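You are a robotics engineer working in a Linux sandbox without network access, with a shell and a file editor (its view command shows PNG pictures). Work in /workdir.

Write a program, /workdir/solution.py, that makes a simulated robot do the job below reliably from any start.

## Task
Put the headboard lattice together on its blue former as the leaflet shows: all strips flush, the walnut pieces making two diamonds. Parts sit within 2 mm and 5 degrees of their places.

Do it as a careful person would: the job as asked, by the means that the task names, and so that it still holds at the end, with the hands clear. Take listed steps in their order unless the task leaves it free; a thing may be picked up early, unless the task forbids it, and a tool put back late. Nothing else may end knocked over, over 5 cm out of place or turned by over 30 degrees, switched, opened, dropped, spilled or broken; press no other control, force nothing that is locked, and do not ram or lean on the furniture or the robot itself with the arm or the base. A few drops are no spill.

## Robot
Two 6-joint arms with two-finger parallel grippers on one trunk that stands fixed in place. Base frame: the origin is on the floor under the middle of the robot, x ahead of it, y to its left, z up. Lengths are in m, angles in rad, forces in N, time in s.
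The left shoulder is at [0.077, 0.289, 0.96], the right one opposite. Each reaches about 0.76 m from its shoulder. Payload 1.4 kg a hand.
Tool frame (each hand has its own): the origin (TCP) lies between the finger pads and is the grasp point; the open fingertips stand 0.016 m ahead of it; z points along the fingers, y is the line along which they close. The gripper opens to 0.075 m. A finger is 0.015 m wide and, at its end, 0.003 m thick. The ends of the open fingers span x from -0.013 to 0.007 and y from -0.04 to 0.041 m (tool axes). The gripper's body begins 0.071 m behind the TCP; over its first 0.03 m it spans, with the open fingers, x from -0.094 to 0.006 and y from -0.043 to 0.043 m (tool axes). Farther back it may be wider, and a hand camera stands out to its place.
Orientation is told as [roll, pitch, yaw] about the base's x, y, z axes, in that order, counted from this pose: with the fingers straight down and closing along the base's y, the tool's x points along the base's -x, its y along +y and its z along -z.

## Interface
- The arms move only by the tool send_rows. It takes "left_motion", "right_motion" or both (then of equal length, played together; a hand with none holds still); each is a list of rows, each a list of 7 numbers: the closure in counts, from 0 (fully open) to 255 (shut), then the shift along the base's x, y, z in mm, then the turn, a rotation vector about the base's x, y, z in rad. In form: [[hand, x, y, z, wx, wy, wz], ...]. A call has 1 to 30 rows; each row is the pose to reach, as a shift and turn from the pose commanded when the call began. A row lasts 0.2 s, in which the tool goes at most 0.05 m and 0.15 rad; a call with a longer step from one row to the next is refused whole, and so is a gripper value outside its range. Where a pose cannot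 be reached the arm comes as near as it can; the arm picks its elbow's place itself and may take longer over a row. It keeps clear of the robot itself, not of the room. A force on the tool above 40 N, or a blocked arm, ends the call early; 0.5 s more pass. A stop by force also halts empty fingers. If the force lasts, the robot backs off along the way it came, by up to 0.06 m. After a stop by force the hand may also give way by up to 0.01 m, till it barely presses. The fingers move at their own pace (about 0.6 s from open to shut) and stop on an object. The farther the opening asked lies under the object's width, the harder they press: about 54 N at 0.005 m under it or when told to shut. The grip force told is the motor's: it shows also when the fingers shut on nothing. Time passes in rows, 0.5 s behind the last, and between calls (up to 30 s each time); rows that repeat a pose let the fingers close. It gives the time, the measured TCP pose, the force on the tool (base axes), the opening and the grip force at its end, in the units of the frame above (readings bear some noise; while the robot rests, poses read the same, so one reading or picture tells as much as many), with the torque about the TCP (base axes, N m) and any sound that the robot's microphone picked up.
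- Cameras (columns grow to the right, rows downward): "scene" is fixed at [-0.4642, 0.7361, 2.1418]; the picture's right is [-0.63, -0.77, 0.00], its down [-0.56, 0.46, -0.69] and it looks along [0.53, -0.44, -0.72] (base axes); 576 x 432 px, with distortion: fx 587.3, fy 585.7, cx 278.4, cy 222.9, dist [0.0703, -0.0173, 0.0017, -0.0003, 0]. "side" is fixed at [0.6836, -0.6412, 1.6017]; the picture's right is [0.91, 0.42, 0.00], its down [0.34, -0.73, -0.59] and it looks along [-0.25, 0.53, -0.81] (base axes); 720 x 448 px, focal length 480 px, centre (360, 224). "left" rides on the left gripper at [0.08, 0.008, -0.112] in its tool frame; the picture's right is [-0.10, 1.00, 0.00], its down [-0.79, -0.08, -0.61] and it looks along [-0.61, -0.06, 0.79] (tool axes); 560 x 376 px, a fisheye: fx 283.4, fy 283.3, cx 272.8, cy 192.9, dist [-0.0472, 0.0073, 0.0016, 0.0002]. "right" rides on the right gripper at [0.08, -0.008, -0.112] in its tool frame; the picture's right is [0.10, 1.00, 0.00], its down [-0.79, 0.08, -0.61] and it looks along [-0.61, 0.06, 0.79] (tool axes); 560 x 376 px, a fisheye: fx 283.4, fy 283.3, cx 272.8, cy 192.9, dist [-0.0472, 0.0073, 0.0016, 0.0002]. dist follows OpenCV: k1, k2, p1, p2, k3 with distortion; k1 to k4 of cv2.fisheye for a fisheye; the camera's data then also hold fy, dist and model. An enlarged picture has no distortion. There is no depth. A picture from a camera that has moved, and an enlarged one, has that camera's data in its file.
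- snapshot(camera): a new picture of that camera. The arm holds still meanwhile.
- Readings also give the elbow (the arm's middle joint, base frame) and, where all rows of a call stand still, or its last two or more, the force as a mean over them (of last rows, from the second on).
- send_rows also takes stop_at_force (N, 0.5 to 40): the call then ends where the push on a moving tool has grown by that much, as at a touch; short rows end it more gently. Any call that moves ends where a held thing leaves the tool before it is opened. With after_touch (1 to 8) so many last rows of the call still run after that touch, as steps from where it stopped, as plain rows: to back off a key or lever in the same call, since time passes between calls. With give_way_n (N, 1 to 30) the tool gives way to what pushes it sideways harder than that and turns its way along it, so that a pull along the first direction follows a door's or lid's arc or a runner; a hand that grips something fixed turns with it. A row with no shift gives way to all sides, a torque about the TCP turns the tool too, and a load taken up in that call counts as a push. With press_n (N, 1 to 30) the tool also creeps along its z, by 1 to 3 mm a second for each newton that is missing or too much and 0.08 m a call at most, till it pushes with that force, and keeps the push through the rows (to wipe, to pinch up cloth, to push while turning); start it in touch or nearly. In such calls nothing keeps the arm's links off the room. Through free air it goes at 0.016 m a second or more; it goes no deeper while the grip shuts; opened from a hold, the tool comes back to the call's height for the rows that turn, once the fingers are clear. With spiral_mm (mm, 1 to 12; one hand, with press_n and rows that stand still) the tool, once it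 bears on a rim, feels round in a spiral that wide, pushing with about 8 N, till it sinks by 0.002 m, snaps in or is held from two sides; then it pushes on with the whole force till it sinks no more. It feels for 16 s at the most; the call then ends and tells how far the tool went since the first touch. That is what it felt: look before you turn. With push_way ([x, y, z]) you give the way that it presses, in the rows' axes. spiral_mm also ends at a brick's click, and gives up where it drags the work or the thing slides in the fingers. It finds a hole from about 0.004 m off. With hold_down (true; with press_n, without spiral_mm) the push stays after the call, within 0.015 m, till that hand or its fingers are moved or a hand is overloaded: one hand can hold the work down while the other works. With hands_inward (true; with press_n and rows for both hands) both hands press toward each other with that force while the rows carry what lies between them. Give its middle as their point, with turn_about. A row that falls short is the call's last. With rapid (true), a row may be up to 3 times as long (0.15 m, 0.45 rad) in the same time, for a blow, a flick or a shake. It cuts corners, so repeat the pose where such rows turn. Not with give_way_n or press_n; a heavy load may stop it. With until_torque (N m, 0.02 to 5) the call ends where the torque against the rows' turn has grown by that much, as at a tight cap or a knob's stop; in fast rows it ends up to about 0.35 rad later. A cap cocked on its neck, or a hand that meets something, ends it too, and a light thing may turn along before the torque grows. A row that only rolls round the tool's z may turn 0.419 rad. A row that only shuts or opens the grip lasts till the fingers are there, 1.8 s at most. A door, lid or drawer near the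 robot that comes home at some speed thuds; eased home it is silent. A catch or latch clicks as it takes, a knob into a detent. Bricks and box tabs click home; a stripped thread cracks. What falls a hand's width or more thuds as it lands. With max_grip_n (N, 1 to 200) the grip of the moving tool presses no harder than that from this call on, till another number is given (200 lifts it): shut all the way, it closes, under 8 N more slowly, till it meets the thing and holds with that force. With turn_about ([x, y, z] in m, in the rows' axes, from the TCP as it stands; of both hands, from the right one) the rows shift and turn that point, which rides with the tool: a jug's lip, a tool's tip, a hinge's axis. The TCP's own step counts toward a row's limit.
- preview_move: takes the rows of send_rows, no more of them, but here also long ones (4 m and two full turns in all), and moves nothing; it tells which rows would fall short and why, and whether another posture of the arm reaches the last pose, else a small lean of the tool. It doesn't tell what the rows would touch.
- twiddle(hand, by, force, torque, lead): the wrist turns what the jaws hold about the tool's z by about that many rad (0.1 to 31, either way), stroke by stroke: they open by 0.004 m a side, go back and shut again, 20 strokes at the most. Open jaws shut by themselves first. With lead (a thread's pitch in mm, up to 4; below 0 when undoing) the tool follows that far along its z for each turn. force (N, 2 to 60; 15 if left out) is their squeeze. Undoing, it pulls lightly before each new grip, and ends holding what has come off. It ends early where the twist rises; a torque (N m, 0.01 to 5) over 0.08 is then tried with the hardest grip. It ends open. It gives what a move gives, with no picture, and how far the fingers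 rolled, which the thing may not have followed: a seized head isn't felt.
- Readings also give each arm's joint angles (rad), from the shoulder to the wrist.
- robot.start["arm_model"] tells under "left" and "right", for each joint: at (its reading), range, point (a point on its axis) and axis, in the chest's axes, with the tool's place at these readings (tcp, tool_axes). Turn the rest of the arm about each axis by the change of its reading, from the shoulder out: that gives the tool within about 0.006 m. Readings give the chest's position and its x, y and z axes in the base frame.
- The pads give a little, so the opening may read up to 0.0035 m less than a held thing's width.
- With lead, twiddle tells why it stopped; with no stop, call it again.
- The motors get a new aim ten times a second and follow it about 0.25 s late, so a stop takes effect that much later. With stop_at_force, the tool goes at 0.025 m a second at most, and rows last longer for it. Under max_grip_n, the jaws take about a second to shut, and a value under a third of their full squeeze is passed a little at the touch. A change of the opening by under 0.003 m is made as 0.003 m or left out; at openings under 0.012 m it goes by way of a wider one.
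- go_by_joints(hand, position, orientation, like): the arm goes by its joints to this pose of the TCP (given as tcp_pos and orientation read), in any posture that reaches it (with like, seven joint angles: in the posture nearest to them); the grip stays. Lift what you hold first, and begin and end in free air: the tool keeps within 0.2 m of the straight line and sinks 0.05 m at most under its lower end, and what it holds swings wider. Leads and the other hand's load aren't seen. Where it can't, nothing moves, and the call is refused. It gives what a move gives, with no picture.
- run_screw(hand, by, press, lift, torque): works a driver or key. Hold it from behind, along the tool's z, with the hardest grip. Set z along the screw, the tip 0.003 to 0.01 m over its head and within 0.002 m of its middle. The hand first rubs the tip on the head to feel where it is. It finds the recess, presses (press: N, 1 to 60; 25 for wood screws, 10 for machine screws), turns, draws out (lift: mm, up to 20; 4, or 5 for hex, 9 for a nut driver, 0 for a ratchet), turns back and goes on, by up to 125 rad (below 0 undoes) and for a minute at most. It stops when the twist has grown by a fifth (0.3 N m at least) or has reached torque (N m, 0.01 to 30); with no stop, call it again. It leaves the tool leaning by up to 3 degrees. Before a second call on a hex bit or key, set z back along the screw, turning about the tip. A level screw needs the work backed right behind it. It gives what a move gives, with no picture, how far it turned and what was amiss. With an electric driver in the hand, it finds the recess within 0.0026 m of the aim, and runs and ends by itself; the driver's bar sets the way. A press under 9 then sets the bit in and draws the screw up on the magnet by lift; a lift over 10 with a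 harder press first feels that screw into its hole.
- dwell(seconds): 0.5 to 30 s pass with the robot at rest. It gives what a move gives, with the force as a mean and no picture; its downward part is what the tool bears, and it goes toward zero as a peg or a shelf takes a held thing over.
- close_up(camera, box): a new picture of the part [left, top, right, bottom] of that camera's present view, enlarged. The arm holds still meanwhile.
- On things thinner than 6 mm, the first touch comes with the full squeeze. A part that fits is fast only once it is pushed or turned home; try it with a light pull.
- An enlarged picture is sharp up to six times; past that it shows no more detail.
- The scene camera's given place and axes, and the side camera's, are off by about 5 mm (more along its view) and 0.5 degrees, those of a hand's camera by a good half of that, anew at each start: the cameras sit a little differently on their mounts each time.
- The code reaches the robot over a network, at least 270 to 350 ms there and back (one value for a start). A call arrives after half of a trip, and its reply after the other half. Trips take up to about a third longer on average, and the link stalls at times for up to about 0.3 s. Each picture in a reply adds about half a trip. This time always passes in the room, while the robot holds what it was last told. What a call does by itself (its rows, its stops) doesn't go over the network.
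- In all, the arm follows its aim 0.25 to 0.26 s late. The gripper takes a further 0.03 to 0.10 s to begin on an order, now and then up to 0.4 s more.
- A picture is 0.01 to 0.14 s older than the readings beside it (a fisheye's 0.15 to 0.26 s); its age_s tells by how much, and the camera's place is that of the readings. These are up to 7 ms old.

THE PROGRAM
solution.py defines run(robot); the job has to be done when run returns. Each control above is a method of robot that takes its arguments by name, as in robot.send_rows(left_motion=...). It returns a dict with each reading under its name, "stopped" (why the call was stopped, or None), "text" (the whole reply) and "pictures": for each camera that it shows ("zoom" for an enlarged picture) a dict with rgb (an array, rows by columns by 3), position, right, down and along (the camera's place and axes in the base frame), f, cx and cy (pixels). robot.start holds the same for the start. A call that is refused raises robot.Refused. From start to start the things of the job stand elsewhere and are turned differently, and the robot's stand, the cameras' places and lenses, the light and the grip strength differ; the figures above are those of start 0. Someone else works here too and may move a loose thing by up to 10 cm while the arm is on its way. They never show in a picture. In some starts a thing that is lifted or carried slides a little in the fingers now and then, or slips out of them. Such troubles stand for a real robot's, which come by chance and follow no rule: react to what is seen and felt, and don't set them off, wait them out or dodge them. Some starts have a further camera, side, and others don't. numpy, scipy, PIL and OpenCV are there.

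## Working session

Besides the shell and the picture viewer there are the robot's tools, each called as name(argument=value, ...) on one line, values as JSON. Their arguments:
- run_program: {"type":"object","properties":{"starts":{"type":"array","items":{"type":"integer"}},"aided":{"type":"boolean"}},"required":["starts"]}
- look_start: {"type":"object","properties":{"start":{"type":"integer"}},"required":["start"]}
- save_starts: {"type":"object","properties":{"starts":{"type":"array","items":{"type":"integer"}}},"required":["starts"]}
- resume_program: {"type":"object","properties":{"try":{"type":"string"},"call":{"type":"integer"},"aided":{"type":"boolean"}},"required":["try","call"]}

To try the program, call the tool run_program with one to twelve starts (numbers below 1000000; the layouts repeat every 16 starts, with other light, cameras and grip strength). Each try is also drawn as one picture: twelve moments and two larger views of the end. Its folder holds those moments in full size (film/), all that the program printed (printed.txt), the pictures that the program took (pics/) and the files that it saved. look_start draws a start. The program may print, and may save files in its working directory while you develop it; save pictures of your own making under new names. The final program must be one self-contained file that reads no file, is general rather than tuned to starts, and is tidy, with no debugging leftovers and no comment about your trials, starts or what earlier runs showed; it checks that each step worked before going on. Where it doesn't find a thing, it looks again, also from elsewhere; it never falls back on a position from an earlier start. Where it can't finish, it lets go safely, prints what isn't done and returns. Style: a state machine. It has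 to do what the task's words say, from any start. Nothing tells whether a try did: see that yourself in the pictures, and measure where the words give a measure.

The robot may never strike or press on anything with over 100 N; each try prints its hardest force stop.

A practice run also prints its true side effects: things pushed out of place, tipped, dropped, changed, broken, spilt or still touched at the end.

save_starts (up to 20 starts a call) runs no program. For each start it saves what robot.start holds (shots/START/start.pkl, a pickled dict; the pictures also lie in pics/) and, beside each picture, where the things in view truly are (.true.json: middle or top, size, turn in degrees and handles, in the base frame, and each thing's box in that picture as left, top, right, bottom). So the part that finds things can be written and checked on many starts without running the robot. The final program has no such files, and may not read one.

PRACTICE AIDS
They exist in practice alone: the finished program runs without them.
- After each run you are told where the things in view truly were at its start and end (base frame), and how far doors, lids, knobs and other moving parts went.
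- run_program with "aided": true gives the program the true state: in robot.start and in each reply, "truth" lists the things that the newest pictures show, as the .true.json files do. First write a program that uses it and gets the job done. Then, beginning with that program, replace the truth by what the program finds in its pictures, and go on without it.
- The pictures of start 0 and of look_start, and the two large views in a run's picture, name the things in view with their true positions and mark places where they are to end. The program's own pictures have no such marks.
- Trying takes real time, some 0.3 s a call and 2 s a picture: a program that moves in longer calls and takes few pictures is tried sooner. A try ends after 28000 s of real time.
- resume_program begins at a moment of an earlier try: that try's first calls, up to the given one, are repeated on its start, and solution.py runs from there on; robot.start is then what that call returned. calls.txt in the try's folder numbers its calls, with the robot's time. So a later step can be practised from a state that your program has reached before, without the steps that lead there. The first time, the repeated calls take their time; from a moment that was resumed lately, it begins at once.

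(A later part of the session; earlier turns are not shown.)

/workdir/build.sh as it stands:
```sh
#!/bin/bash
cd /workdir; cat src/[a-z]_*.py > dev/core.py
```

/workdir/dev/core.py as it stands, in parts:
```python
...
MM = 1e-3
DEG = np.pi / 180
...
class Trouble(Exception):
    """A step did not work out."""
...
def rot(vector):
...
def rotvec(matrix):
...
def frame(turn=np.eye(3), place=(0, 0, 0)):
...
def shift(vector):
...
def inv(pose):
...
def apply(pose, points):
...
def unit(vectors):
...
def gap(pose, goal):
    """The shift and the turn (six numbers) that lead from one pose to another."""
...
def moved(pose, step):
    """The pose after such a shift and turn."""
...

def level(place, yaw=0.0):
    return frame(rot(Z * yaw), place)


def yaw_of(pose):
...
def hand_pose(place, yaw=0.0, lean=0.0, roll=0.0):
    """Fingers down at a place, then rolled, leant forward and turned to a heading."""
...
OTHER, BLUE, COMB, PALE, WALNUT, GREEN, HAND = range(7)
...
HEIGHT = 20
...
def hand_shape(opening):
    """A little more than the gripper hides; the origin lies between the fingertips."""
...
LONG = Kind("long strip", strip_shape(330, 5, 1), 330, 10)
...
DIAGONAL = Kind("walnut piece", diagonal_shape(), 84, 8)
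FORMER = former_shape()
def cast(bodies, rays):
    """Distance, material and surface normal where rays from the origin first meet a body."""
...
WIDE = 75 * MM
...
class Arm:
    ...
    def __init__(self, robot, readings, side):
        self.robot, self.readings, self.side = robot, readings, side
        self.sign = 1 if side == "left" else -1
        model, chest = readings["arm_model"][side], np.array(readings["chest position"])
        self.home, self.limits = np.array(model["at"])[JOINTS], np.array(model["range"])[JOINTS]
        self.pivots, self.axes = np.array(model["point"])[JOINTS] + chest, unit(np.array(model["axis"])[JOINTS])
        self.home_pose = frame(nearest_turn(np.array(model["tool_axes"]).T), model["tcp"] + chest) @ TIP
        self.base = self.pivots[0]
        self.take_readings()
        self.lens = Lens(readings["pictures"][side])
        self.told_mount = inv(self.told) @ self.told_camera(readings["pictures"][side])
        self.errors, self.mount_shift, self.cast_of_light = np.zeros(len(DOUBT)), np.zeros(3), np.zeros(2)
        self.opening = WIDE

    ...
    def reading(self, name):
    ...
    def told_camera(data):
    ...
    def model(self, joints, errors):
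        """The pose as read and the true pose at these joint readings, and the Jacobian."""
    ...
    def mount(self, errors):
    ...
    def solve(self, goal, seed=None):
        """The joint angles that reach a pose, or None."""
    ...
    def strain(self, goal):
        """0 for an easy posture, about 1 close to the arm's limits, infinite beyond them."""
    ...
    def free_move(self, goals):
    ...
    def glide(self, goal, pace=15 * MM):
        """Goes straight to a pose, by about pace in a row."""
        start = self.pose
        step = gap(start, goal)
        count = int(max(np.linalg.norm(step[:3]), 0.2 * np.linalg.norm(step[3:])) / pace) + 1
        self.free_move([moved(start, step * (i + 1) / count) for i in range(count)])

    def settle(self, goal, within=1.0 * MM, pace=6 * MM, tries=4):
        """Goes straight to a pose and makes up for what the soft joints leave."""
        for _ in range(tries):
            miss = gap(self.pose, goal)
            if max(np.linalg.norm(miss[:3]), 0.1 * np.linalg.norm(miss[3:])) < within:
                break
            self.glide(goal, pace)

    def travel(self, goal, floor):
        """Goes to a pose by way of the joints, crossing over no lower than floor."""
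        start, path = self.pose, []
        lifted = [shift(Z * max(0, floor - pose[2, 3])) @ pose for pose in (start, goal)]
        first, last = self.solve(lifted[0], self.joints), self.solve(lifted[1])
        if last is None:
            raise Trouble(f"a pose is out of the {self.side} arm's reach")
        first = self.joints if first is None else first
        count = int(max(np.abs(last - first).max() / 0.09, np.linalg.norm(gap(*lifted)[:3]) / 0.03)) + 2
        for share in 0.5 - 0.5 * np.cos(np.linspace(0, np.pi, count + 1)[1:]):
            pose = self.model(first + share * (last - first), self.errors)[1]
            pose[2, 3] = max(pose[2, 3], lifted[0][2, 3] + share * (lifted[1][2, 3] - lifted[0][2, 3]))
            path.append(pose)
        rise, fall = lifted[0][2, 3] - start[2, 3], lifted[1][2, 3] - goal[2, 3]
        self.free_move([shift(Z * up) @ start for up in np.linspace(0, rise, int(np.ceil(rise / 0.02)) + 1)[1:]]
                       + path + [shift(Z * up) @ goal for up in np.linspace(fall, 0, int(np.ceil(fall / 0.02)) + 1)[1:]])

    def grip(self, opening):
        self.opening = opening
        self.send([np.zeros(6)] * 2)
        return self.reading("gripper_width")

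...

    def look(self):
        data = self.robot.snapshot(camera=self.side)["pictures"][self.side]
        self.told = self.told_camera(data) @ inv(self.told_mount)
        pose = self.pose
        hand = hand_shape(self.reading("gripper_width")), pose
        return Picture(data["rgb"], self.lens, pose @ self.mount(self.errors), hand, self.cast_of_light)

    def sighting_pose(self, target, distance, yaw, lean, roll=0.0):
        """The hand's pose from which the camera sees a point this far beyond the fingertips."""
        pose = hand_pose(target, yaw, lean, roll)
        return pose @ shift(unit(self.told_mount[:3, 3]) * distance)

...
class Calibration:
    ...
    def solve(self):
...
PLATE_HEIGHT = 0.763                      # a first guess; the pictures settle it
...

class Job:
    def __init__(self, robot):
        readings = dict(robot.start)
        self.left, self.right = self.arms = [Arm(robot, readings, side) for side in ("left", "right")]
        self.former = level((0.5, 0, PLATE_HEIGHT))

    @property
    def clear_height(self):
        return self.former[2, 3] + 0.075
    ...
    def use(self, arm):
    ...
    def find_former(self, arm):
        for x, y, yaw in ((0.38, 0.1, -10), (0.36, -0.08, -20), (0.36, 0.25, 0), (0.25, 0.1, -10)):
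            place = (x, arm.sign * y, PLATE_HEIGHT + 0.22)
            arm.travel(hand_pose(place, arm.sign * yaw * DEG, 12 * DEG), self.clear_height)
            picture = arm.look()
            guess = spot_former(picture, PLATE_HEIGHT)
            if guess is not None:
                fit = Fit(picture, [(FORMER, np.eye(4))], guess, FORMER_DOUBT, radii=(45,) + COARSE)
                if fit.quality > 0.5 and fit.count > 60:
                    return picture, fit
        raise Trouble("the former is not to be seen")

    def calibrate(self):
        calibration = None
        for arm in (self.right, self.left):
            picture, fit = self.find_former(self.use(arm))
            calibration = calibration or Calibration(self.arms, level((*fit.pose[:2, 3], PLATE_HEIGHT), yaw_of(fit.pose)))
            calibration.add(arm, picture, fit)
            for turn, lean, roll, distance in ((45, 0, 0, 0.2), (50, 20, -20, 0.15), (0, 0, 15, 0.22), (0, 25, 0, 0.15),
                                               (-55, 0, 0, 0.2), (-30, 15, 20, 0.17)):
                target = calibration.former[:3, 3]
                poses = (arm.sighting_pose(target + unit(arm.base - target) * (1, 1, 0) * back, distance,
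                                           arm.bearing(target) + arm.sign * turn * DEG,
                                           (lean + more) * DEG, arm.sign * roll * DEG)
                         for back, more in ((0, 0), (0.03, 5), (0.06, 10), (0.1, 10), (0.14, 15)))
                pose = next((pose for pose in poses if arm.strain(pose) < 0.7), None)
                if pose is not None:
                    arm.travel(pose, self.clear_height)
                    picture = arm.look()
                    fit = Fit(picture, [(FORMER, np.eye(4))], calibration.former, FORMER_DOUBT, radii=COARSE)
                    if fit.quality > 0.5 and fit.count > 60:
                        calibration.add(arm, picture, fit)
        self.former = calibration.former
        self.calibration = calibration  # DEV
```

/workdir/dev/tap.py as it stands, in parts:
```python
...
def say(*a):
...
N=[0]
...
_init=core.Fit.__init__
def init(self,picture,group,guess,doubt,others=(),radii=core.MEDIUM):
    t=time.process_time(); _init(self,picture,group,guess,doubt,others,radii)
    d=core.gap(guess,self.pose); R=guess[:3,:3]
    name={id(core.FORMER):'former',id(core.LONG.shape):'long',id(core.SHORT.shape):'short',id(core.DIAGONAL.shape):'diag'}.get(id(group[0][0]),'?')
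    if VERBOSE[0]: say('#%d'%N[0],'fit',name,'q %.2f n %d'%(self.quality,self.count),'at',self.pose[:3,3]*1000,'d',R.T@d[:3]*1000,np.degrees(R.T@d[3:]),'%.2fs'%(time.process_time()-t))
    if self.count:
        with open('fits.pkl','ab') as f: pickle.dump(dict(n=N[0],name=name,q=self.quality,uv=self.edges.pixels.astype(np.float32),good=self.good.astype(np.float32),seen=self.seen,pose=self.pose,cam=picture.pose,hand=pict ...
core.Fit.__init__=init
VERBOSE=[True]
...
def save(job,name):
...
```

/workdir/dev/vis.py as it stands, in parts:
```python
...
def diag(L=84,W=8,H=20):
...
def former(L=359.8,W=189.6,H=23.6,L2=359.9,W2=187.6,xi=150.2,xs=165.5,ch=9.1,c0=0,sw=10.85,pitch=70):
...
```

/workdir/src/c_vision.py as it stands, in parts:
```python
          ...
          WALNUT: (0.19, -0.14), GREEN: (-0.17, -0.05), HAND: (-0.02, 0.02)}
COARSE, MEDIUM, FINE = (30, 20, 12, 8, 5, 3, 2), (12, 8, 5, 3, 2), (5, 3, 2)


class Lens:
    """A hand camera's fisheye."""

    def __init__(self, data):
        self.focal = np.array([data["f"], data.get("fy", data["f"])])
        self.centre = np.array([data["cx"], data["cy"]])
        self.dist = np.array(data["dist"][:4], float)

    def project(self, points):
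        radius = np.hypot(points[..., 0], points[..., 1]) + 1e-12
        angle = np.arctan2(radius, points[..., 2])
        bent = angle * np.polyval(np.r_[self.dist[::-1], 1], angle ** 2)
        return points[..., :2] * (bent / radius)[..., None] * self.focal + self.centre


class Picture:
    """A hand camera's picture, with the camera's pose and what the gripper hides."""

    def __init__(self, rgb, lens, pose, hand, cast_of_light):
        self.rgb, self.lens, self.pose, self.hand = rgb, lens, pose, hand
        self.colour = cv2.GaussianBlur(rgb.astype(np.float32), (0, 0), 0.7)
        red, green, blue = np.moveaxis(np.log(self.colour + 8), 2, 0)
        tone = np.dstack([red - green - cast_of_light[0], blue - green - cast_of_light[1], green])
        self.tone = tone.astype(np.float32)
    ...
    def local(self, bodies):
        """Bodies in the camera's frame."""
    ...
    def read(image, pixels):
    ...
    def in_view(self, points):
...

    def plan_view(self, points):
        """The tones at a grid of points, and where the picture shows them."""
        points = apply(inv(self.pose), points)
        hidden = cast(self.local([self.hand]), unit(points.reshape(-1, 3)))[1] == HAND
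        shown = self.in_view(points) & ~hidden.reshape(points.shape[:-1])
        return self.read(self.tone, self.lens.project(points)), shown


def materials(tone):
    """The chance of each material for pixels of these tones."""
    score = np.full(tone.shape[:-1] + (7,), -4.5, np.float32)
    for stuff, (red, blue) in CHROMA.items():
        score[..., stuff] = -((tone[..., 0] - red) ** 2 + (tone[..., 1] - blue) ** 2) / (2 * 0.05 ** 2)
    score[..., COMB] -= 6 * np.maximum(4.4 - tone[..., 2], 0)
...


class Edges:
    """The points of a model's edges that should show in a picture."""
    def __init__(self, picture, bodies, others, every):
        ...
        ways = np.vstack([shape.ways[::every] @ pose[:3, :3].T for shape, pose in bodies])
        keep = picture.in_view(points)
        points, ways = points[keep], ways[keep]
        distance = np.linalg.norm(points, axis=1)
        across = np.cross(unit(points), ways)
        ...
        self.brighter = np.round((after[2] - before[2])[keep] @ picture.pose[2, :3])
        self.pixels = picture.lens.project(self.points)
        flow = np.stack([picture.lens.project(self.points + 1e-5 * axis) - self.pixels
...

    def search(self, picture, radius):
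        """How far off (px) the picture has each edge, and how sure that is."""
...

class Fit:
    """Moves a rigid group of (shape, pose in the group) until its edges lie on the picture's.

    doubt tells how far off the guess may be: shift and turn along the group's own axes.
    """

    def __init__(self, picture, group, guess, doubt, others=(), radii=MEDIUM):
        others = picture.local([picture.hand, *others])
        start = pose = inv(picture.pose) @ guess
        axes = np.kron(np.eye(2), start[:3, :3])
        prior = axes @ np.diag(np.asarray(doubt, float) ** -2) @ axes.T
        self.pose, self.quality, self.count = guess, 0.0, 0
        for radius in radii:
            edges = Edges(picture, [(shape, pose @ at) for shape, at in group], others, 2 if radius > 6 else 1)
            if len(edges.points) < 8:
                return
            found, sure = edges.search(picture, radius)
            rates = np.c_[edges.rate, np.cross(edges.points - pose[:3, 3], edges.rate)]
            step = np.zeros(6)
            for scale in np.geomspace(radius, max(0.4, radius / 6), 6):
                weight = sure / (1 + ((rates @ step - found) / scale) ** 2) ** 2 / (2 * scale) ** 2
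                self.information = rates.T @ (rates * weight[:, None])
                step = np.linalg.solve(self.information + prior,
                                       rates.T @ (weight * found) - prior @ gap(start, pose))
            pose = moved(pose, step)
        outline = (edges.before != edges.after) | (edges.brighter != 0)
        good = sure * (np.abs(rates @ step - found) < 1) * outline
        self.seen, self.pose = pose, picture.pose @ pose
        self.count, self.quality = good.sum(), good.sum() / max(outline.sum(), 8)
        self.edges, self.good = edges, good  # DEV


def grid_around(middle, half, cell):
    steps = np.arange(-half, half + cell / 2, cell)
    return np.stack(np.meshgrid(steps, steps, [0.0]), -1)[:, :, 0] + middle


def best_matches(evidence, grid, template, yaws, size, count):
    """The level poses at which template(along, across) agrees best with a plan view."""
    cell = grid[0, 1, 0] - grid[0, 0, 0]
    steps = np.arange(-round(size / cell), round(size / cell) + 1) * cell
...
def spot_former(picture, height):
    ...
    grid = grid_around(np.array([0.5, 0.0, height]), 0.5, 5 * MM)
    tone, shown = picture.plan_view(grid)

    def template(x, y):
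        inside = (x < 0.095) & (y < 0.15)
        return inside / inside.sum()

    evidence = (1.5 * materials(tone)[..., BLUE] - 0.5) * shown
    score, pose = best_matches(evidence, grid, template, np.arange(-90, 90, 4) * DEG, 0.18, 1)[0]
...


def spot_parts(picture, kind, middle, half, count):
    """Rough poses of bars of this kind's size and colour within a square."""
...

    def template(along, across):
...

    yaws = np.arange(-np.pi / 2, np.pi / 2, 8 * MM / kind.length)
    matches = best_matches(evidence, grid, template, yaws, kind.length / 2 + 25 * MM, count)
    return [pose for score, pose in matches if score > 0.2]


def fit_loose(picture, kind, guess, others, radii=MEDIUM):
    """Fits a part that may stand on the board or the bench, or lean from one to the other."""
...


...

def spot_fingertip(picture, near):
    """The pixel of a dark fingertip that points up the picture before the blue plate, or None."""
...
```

```bash
cd /workdir; python3 - <<'E'
p='/workdir/src/c_vision.py'; s=open(p).read()
s=s.replace('''COARSE, MEDIUM, FINE = (30, 20, 12, 8, 5, 3, 2), (12, 8, 5, 3, 2), (5, 3, 2)
''','''FISHEYE_FOCAL = 283
''')
a=s.index("class Lens:"); b=s.index("class Picture:")
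s=s[:a]+'''class Lens:
    """A hand camera's fisheye, or the plain lens of an enlarged picture."""

    def __init__(self, data):
        self.fisheye = data.get("model") == "fisheye"
        self.focal = np.array([data["f"], data.get("fy", data["f"])])
        self.centre = np.array([data["cx"], data["cy"]]) - 0.5 * self.fisheye
        self.series = np.r_[data["dist"][3::-1], 1] if self.fisheye else None

    def project(self, points):
        if not self.fisheye:
            return points[..., :2] / np.maximum(points[..., 2:], 1e-6) * self.focal + self.centre
        radius = np.hypot(points[..., 0], points[..., 1]) + 1e-12
        angle = np.arctan2(radius, points[..., 2])
        bent = angle * np.polyval(self.series, angle ** 2)
        return points[..., :2] * (bent / radius)[..., None] * self.focal + self.centre


'''+s[b:]
a=s.index("    def plan_view("); b=s.index("def materials(")
s=s[:a]+'''    def plan_view(self, points, known=()):
        """The tones at a grid of points, and what the gripper and known bodies show there."""
        points = apply(inv(self.pose), points)
        stuff = cast(self.local([self.hand, *known]), unit(points.reshape(-1, 3)))[1].reshape(points.shape[:-1])
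        return self.read(self.tone, self.lens.project(points)), np.where(self.in_view(points), stuff, HAND)


'''+s[b:]
s=s.replace("        keep = picture.in_view(points)\n        points, ways = points[keep], ways[keep]\n","        keep = picture.in_view(points[None])[0]\n        points, ways = points[keep], ways[keep]\n")
a=s.index("class Fit:"); b=s.index("def grid_around")
s=s[:a]+'''class Fit:
    """Moves a rigid group of (shape, pose in the group) until its edges lie on the picture's.

    doubt tells how far off the guess may be (shift and turn along the group's own axes),
    radius how far to search at first, in pixels of the fisheye.
    """

    def __init__(self, picture, group, guess, doubt, others=(), radius=12):
        others = picture.local([picture.hand, *others])
        start = pose = inv(picture.pose) @ guess
        axes = np.kron(np.eye(2), start[:3, :3])
        prior = axes @ np.diag(np.asarray(doubt, float) ** -2) @ axes.T
        self.pose, self.quality, self.count = guess, 0.0, 0
        self.points, self.good = np.zeros((0, 3)), np.zeros(0)
        widest = radius * picture.lens.focal[0] / FISHEYE_FOCAL
        for radius in np.geomspace(widest, 2, int(np.log(widest) / 0.45) + 1):
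            edges = Edges(picture, [(shape, pose @ at) for shape, at in group], others, 2 if radius > 6 else 1)
            if len(edges.points) < 8:
                return
            found, sure = edges.search(picture, radius)
            rates = np.c_[edges.rate, np.cross(edges.points - pose[:3, 3], edges.rate)]
            step = np.zeros(6)
            for scale in np.geomspace(radius, max(0.4, radius / 6), 6):
                weight = sure / (1 + ((rates @ step - found) / scale) ** 2) ** 2 / (2 * scale) ** 2
                self.information = rates.T @ (rates * weight[:, None])
                step = np.linalg.solve(self.information + prior,
                                       rates.T @ (weight * found) - prior @ gap(start, pose))
            pose = moved(pose, step)
        clear = (edges.before != edges.after) | (edges.brighter != 0)
        self.seen, self.pose = pose, picture.pose @ pose
        self.points = apply(inv(pose), edges.points[clear])
        self.good = (sure * (np.abs(rates @ step - found) < (1 if picture.lens.fisheye else 1.5)))[clear]
        self.count, self.quality = self.good.sum(), self.good.sum() / max(clear.sum(), 8)
        self.pixels = edges.pixels[clear]  # DEV

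    def ends(self, kind):
        """How well the worse and the better end of a part agree with the picture."""
        margin = 4.5 * MM if kind is DIAGONAL else 0.5 * MM
        ends = [self.good[side * self.points[:, 0] > kind.length / 2 - margin] for side in (1, -1)]
        return sorted(end.sum() / max(len(end), 4) for end in ends)


'''+s[b:]
s=s.replace("    tone, shown = picture.plan_view(grid)\n\n    def template(x, y)","    tone, stuff = picture.plan_view(grid)\n\n    def template(x, y)").replace("[..., BLUE] - 0.5) * shown","[..., BLUE] - 0.5) * (stuff != HAND)")
s=s.replace("def spot_parts(picture, kind, middle, half, count):","def spot_parts(picture, kind, middle, half, known):").replace('''    tone, shown = picture.plan_view(grid)
    evidence = materials(tone)[..., kind.stuff] * shown
''','''    tone, stuff = picture.plan_view(grid, known)
    evidence = materials(tone)[..., kind.stuff] * ~np.isin(stuff, (HAND, COMB, kind.stuff))
''').replace("25 * MM, count)","25 * MM, 12)")
a=s.index("def fit_loose"); b=s.index("def spot_fingertip")
s=s[:a]+'''def fit_loose(picture, kind, guess, known, radius=12):
    """Fits a part that may stand on the board or the bench, or lean from one to the other."""
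    doubt = (0.01, 0.008, 0.008, 0.05, 0.1, 0.1) if kind is DIAGONAL else (0.01, 0.008, 0.008, 0.03, 0.03, 0.05)
    return Fit(picture, [(kind.shape, np.eye(4))], guess, doubt, known, radius)


def find_parts(picture, kind, middle, half, known):
    """The fits of the whole parts of a kind around a point of the board, in whatever attitude."""
    fits, eye, share = [], picture.pose[:3, 3], 0.5 if kind is DIAGONAL else 1
    for spot in spot_parts(picture, kind, middle + Z * share * HEIGHT * MM, half, known):
        tries = []
        for roll in (0, 90) if kind is DIAGONAL else (0, 90, -90, 180):
            height = HEIGHT * MM if roll % 180 == 0 else kind.width
            place = eye + (spot[:3, 3] - eye) * (middle[2] + share * height - eye[2]) / (spot[2, 3] - eye[2])
            guess = level((*place[:2], middle[2] + height / 2), yaw_of(spot)) @ frame(rot(X * roll * DEG))
            tries.append(fit_loose(picture, kind, guess, known))
        best = max(tries, key=lambda fit: fit.quality)
        fresh = all(np.linalg.norm(gap(fit.pose, best.pose)[:3]) > 0.01 for fit in fits)
        if best.quality > 0.55 and best.ends(kind)[0] > 0.25 and fresh:
            fits.append(best)
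    return fits


'''+s[b:]
open(p,'w').write(s)
p='/workdir/src/d_arm.py'; s=open(p).read()
a=s.index("    def look(self):"); b=s.index("    def sighting_pose")
s=s[:a]+'''    def look(self, points=None):
        """A picture; given points that fill little of the view, an enlarged one of them."""
        box = None
        if points is not None:
            pixels = self.lens.project(apply(inv(self.pose @ self.mount(self.errors)), points))
            low, high = np.clip([pixels.min(0) - 14, pixels.max(0) + 14], 0, self.picture_size)
            if 10 < (high - low).min() and (high - low).max() < 240:
                half = max((high - low).max(), 90) / 2
                middle = np.clip((low + high) / 2, half, self.picture_size - half)
                box = [int(edge) for edge in np.r_[middle - half, middle + half]]
        if box:
            data = self.robot.close_up(camera=self.side, box=box)["pictures"]["zoom"]
        else:
            data = self.robot.snapshot(camera=self.side)["pictures"][self.side]
        self.told = self.told_camera(data) @ inv(self.told_mount)
        pose = self.pose
        hand = hand_shape(self.reading("gripper_width")), pose
        return Picture(data["rgb"], Lens(data), pose @ self.mount(self.errors), hand, self.cast_of_light)

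'''+s[b:]
s=s.replace('''        self.told_mount =''','''        self.picture_size = np.array(readings["pictures"][side]["rgb"].shape[1::-1])
        self.told_mount =''')
a=s.index("    def travel("); b=s.index("    def grip(")
s=s[:a]+'''    def raised(self, pose, floor):
        """The pose lifted to a height, and drawn in toward the arm's base if need be."""
        up, inward = Z * max(0, floor - pose[2, 3]), unit((self.base - pose[:3, 3]) * (1, 1, 0))
        poses = [shift(up + inward * back) @ pose for back in (0, 0.015, 0.03, 0.05)] if up.any() else [pose]
        return next((pose for pose in poses if self.solve(pose) is not None), poses[0])

    def travel(self, goal, floor):
        """Goes to a pose by way of the joints, crossing over no lower than floor."""
        start = self.pose
        first, last = self.raised(start, floor), self.raised(goal, floor)
        begin, end = self.solve(first, self.joints), self.solve(last)
        if end is None:
            raise Trouble(f"a pose is out of the {self.side} arm's reach")
        begin, path = self.joints if begin is None else begin, []
        count = int(max(np.abs(end - begin).max() / 0.09, np.linalg.norm(gap(first, last)[:3]) / 0.03)) + 2
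        for share in 0.5 - 0.5 * np.cos(np.linspace(0, np.pi, count + 1)[1:]):
            pose = self.model(begin + share * (end - begin), self.errors)[1]
            pose[2, 3] = max(pose[2, 3], first[2, 3] + share * (last[2, 3] - first[2, 3]))
            path.append(pose)
        self.free_move(line(start, first, 0.02) + path + line(last, goal, 0.02))

'''+s[b:]
a=s.index("        start = self.pose\n        step = gap(start, goal)"); b=s.index("    def settle(")
s=s[:a]+"        self.free_move(line(self.pose, goal, pace))\n\n"+s[b:]
s=s.replace('''            miss = gap(self.pose, goal)
            if max(np.linalg.norm(miss[:3]), 0.1 * np.linalg.norm(miss[3:])) < within:''','''            if apart(self.pose, goal) < within:''')
open(p,'w').write(s)
p='/workdir/src/a_geom.py'; s=open(p).read()
s=s.replace('''def level(place''','''def apart(pose, other):
    """How far apart two poses are, with turns counted at a lever of 0.12 m."""
    step = gap(pose, other)
    return max(np.linalg.norm(step[:3]), 0.12 * np.linalg.norm(step[3:]))


def line(start, goal, pace):
    """Poses on the straight way to a goal, at most pace apart."""
    step, count = gap(start, goal), int(np.ceil(apart(start, goal) / pace - 1e-6))
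    return [moved(start, step * (i + 1) / count) for i in range(count)]


def level(place''')
open(p,'w').write(s)
p='/workdir/src/f_job.py'; s=open(p).read()
s=s.replace("radii=(45,) + COARSE","radius=45").replace("radii=COARSE","radius=30")
s+='''
    # ---- seeing

    def assembly(self):
        """The former and what is in place on it, in the former's frame."""
        return [(FORMER, np.eye(4))] + [(kind.shape, place) for kind, place in self.placed]

    def known(self):
        return [(shape, self.former @ at) for shape, at in self.assembly()]

    @property
    def board(self):
        """The point of the board under the former's middle."""
        return self.former[:3, 3] - Z * 24 * MM

    def see_former(self, arm, others=()):
        """The former's pose as this arm sees it from where it stands."""
        picture = arm.look()
        for radius, doubt in ((10, 0.005), (30, 0.02)):
            fit = Fit(picture, self.assembly(), self.former, (doubt, doubt, 0.004, 0.015, 0.015, 4 * doubt), others, radius)
            if fit.quality > 0.6 and fit.count > 60:
                self.former = level((*fit.pose[:2, 3], self.former[2, 3]), yaw_of(fit.pose))
                return fit.pose, picture
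        raise Trouble("the former is not where it was")

    def see_part(self, arm, kind, pose, radius=12):
        """A loose part's pose from a close look, or None."""
        fit = fit_loose(arm.look(apply(pose, kind.shape.corners)), kind, pose, self.known(), radius)
        return fit.pose if fit.quality > 0.6 and fit.ends(kind)[1] > 0.4 else None

    def see_hold(self, arm, kind, hold, doubt, picture=None):
        """The hand's pose in the frame of the part that it holds."""
        pose = arm.pose @ inv(hold)
        picture = picture or arm.look(apply(pose, kind.shape.corners))
        fit = Fit(picture, [(kind.shape, np.eye(4))], arm.pose @ inv(hold), doubt, self.known(), 6)
        return inv(fit.pose) @ arm.pose if fit.quality > 0.5 else None

    def survey(self, arm, kind, middle):
        """The poses of the loose parts of a kind that show from above a point of the board."""
        poses = (arm.sighting_pose(middle + X * 0.04, 0.17, 0, lean * DEG) for lean in range(5, 40, 5))
        arm.grip(WIDE)
        arm.travel(next(pose for pose in poses if arm.strain(pose) < 0.7), self.clear_height)
        return [fit.pose for fit in find_parts(arm.look(), kind, middle, 0.32, self.known())]

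    # ---- picking up

    def pick(self, arm, kind, pose, hold, width):
        arm.opening = min(WIDE, width + (7 if width > 0.05 else 18) * MM)
        arm.travel(shift(Z * 0.035) @ pose @ hold, self.clear_height)
        pose = self.see_part(arm, kind, pose)
        arm.settle(shift(Z * 0.022) @ pose @ hold, 2 * MM)
        pose = self.see_part(arm, kind, pose, 6)
        arm.settle(pose @ hold, 1.2 * MM)
        hold = inv(pose) @ arm.pose
        arm.grip(0)
        arm.glide(shift(Z * 0.05) @ arm.pose)
        return hold
'''
s=s.replace("        self.former = level((0.5, 0, PLATE_HEIGHT))\n","        self.former, self.placed = level((0.5, 0, PLATE_HEIGHT)), []\n")
s=s.replace('''class Job:''','''LONG_PLACES = [level(np.array((x, 0, 10)) * MM, np.pi / 2) for x in (-70, 0, 70)]
SHORT_PLACES = [level(np.array((0, y, 10)) * MM) for y in (0, 140, -140, 70, -70)]
DIAGONAL_PLACES = [level(np.array((x, y, 10)) * MM, np.sign(x) * slant * 45 * DEG)
                   for x in (-35, 35) for y, slant in ((-105, 1), (-35, -1), (35, 1), (105, -1))]


def side_hold(along, heading, lean, roll=0.0):
    """Fingers on the two broad faces of a standing part."""
    return hand_pose((along, 0, (5.5 * np.sin(abs(lean)) - 4.5) * MM), heading, lean, roll)


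def tooth_hold(along, heading, lean):
    """Fingers in two notches of a long strip, which leaves the hand free to lean across it."""
    return hand_pose((along, 0, (5.5 * np.sin(abs(lean)) + 2.5) * MM), heading, lean)


class Job:''')
open(p,'w').write(s)
p='/workdir/dev/tap.py'; s=open(p).read()
s=s.replace("radii=core.MEDIUM):","radius=12):").replace("others,radii)","others,radius)").replace("self.edges.pixels","self.pixels")
s=s.replace("'q %.2f n %d'%(self.quality,self.count)","'q %.2f n %d'%(self.quality,self.count),'' if name=='former' or not self.count else 'e %.1f %.1f'%tuple(self.ends({'long':core.LONG,'short':core.SHORT,'diag':core.DIAGONAL}[name]))")
s+='''
_find=core.find_parts
def find(picture,kind,*a):
    v=VERBOSE[0]; VERBOSE[0]=False; t=time.process_time(); r=_find(picture,kind,*a); VERBOSE[0]=v
    say('#%d'%N[0],'found',kind.name,'%.1fs'%(time.process_time()-t),*['[%.0f %.0f %.0f y%.0f up%.1f q%.2f]'%(*f.pose[:3,3]*1000,np.degrees(core.yaw_of(f.pose)),f.pose[2,2],f.quality) for f in r]); return r
core.find_parts=find
def six(A,B):
    """B in A's frame, mm/deg"""
    D=core.inv(A)@B; return ' '.join('%6.2f'%v for v in D[:3,3]*1000)+' |'+' '.join('%6.2f'%v for v in np.degrees(core.rotvec(D[:3,:3])))
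'''
open(p,'w').write(s)
E
./build.sh
cat > solution.py <<'E'
import sys; sys.path.insert(0,'/workdir/dev')
from tap import *
from core import *
@guard
def run(robot):
    VERBOSE[0]=False
    job=Job(robot); job.calibrate(); save(job,'cal'); VERBOSE[0]=True
    arm=job.use(job.left); kind=LONG
    poses=job.survey(arm,kind,job.board+(-0.17,0.03,0))
    pose=max(poses,key=lambda p:p[0,3])
    if pose[1,0]<0: pose=pose@level((0,0,0),np.pi)
    hold=job.pick(arm,kind,pose,tooth_hold(0.035,-np.pi/2,10*DEG),0.0595)
    say('width',arm.reading('gripper_width'))
    h=job.see_hold(arm,kind,hold,(.002,.002,.002,.03,.01,.01)); say('hold',six(hold,h)); hold=h
    place=LONG_PLACES[0]
    arm.travel(shift(Z*0.025)@job.former@place@hold,job.clear_height-0.02)
    F,pic=job.see_former(arm,[(kind.shape,arm.pose@inv(hold))])
    job.hold=job.see_hold(arm,kind,hold,(.002,.002,.002,.03,.01,.01),pic)
    save(job,'held')
E
```

```text
(no output)
```

run_program(starts=[10])

```text
start 10: the program ran to its end; ended at 94 s after 47 calls; force stops 0; side effects: la long2 is still touched; picture: runs/010_start10/film.png
truly, at the start (base frame, m): long lattice strip middle [0.25, -0.05, 0.749], turned -90.0 degrees; long lattice strip middle [0.291, -0.05, 0.749], turned -90.0 degrees; long lattice strip middle [0.332, -0.05, 0.749], turned -90.0 degrees; short lattice strip middle [0.4, 0.166, 0.749], turned -90.0 degrees; short lattice strip middle [0.4, 0.206, 0.749], turned -90.0 degrees; short lattice strip middle [0.4, 0.246, 0.749], turned -90.0 degrees; short lattice strip middle [0.332, 0.289, 0.749], turned 97.0 degrees; short lattice strip middle [0.4, 0.326, 0.749], turned -90.0 degrees; walnut diagonal middle [0.302, -0.392, 0.749], turned 97.0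 degrees; walnut diagonal middle [0.48, -0.424, 0.74], turned -7.0 degrees; walnut diagonal middle [0.238, -0.348, 0.749], turned 173.0 degrees; walnut diagonal middle [0.345, -0.358, 0.749], turned 72.0 degrees; walnut diagonal middle [0.268, -0.279, 0.749], turned -86.0 degrees; walnut diagonal middle [0.51, -0.285, 0.749], turned -86.0 degrees; walnut diagonal middle [0.387, -0.339, 0.749], turned -102.0 degrees; walnut diagonal middle [0.444, -0.252, 0.749], turned -177.0 degrees
truly, at the end (base frame, m): long lattice strip middle [0.25, -0.05, 0.749], turned -90.0 degrees; long lattice strip middle [0.291, -0.05, 0.749], turned -90.0 degrees; long lattice strip middle [0.393, -0.054, 0.808], turned -90.0 degrees; short lattice strip middle [0.4, 0.166, 0.749], turned -90.0 degrees; short lattice strip middle [0.4, 0.206, 0.749], turned -90.0 degrees; short lattice strip middle [0.4, 0.246, 0.749], turned -90.0 degrees; short lattice strip middle [0.332, 0.289, 0.749], turned 97.0 degrees; short lattice strip middle [0.4, 0.326, 0.749], turned -90.0 degrees; walnut diagonal middle [0.302, -0.392, 0.749], turned 97.0 degrees; walnut diagonal middle [0.48, -0.424, 0.74], turned -7.0 degrees; walnut diagonal middle [0.238, -0.348, 0.749], turned 173.0 degrees; walnut diagonal middle [0.345, -0.358, 0.749], turned 72.0 degrees; walnut diagonal middle [0.268, -0.279, 0.749], turned -86.0 degrees; walnut diagonal middle [0.51, -0.285, 0.749], turned -86.0 degrees; walnut diagonal middle [0.387, -0.339, 0.749], turned -102.0 degrees; walnut diagonal middle [0.444, -0.252, 0.749], turned -177.0 degrees
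```

```bash
cd /workdir && ls && cat runs/010_start10/out.txt | tail -40 && cat solution.py && cat dev/tap.py && wc -l src/*.py
```

```text
build.sh
dev
lay.py
lay2.py
mont.py
pics
runs
shots
solution.py
src
start0
t1.py
t2.py
t3.py
t4.py
t5.py
t6.py
t7.py
t8.py
t9.py
v
== saved cal at call 29
#32 found long strip 1.7s [248 -50 749 y89 up1.0 q0.89] [289 -51 749 y89 up1.0 q0.92] [330 -52 749 y89 up1.0 q0.91]
#34 fit long q 0.93 n 398 e 0.8 0.9 at [332.05 -49.01 746.76] d [ 3.13 -1.66 -2.09] [ 0.27 -0.38  0.34] 0.03s
#39 fit long q 0.95 n 397 e 0.9 1.0 at [329.79 -50.35 746.88] d [-1.38  2.24  0.17] [ 0.14  0.05 -0.22] 0.02s
width 0.0584
#45 fit long q 0.85 n 320 e 0.1 0.9 at [328.13 -47.91 787.81] d [-0.24 -1.03 -0.13] [-2.52  0.    0.08] 0.02s
hold   0.79   0.24  -0.33 |  0.02   2.52   0.09
#47 fit former q 0.83 n 554  at [460.86 -50.22 760.75] d [-0.13  1.37 -1.62] [-0.02  0.05  0.1 ] 0.06s
#47 fit long q 0.85 n 319 e 0.2 0.9 at [391.99 -52.95 805.21] d [-0.17  0.09  0.03] [-0.06 -0.07  0.03] 0.02s
== saved held at call 47
import sys; sys.path.insert(0,'/workdir/dev')
from tap import *
from core import *
@guard
def run(robot):
    VERBOSE[0]=False
    job=Job(robot); job.calibrate(); save(job,'cal'); VERBOSE[0]=True
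    arm=job.use(job.left); kind=LONG
    poses=job.survey(arm,kind,job.board+(-0.17,0.03,0))
    pose=max(poses,key=lambda p:p[0,3])
    if pose[1,0]<0: pose=pose@level((0,0,0),np.pi)
    hold=job.pick(arm,kind,pose,tooth_hold(0.035,-np.pi/2,10*DEG),0.0595)
    say('width',arm.reading('gripper_width'))
    h=job.see_hold(arm,kind,hold,(.002,.002,.002,.03,.01,.01)); say('hold',six(hold,h)); hold=h
    place=LONG_PLACES[0]
    arm.travel(shift(Z*0.025)@job.former@place@hold,job.clear_height-0.02)
    F,pic=job.see_former(arm,[(kind.shape,arm.pose@inv(hold))])
    job.hold=job.see_hold(arm,kind,hold,(.002,.002,.002,.03,.01,.01),pic)
    save(job,'held')
"""dev only: logs calls, fits and prints"""
import sys,pickle,time,copy,os,traceback
os.environ['OMP_NUM_THREADS']='1'
import numpy as np, cv2, core
cv2.setNumThreads(1)
np.set_printoptions(precision=2,suppress=True,linewidth=200)
OUT=None
def say(*a):
    global OUT
    if OUT is None: OUT=open('out.txt','w',buffering=1)
    print(*a,file=OUT)
class Tap:
    def __init__(s,robot):
        s.r=robot; s.start=robot.start; s.Refused=robot.Refused; s.n=0; s.f=open('calls.pkl','wb'); s.dump('start',{},robot.start); s.truth=robot.start.get('truth'); s.clock=robot.start.get('clock')
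    def dump(s,name,kw,r):
        r=dict(r)
        if name!='start' and r.get('pictures'): r['pictures']={c:{k:v for k,v in p.items() if k!='rgb'} for c,p in r['pictures'].items()}
        pickle.dump((name,kw,r),s.f); s.f.flush()
    def __getattr__(s,name):
        fn=getattr(s.r,name)
        def call(**kw):
            r=fn(**kw); s.n+=1; N[0]=s.n; s.dump(name,kw,r); s.clock=r.get('clock',s.clock)
            if r.get('truth'): s.truth=r['truth']
            if r.get('stopped'): say('#%d'%s.n,'STOP',r['stopped'])
            return r
        return call
N=[0]
FITS=[]
_init=core.Fit.__init__
def init(self,picture,group,guess,doubt,others=(),radius=12):
    t=time.process_time(); _init(self,picture,group,guess,doubt,others,radius)
    d=core.gap(guess,self.pose); R=guess[:3,:3]
    name={id(core.FORMER):'former',id(core.LONG.shape):'long',id(core.SHORT.shape):'short',id(core.DIAGONAL.shape):'diag'}.get(id(group[0][0]),'?')
    if VERBOSE[0]: say('#%d'%N[0],'fit',name,'q %.2f n %d'%(self.quality,self.count),'' if name=='former' or not self.count else 'e %.1f %.1f'%tuple(self.ends({'long':core.LONG,'short':core.SHORT,'diag':core.DIAGONAL}[name])),'at',self.pose[:3,3]*1000,'d',R.T@d[:3]*1000,np.degrees(R.T@d[3:]),'%.2fs'%(time.process_time()-t))
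    if self.count:
        with open('fits.pkl','ab') as f: pickle.dump(dict(n=N[0],name=name,q=self.quality,uv=self.pixels.astype(np.float32),good=self.good.astype(np.float32),seen=self.seen,pose=self.pose,cam=picture.pose,hand=picture.hand[1]),f)
core.Fit.__init__=init
VERBOSE=[True]
def guard(fn):
    def run(robot):
        try: fn(Tap(robot))
        except BaseException: say(traceback.format_exc()); raise
    return run
def save(job,name):
    st=dict(job.__dict__); st.pop('calibration',None)
    class P(pickle.Pickler):
        def persistent_id(self,o):
            if isinstance(o,Tap): return 'robot'
            for k in ('LONG','SHORT','DIAGONAL','FORMER'):
                if o is getattr(core,k): return k
                if k!='FORMER' and o is getattr(core,k).shape: return k+'.shape'
    for a in job.arms: a.readings.pop('pictures',None)
    with open('state_%s.pkl'%name,'wb') as f: P(f).dump(st)
    say('== saved',name,'at call',N[0])
def load(robot,path):
    class U(pickle.Unpickler):
        def persistent_load(self,k): return robot if k=='robot' else getattr(core,k[:-6]).shape if k.endswith('.shape') else getattr(core,k)
    job=core.Job.__new__(core.Job); job.__dict__.update(U(open(path,'rb')).load())
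    return job

_find=core.find_parts
def find(picture,kind,*a):
    v=VERBOSE[0]; VERBOSE[0]=False; t=time.process_time(); r=_find(picture,kind,*a); VERBOSE[0]=v
    say('#%d'%N[0],'found',kind.name,'%.1fs'%(time.process_time()-t),*['[%.0f %.0f %.0f y%.0f up%.1f q%.2f]'%(*f.pose[:3,3]*1000,np.degrees(core.yaw_of(f.pose)),f.pose[2,2],f.quality) for f in r]); return r
core.find_parts=find
def six(A,B):
    """B in A's frame, mm/deg"""
    D=core.inv(A)@B; return ' '.join('%6.2f'%v for v in D[:3,3]*1000)+' |'+' '.join('%6.2f'%v for v in np.degrees(core.rotvec(D[:3,:3])))
   93 src/a_geom.py
  132 src/b_shapes.py
  269 src/c_vision.py
  195 src/d_arm.py
   70 src/e_cal.py
  133 src/f_job.py
  892 total
```

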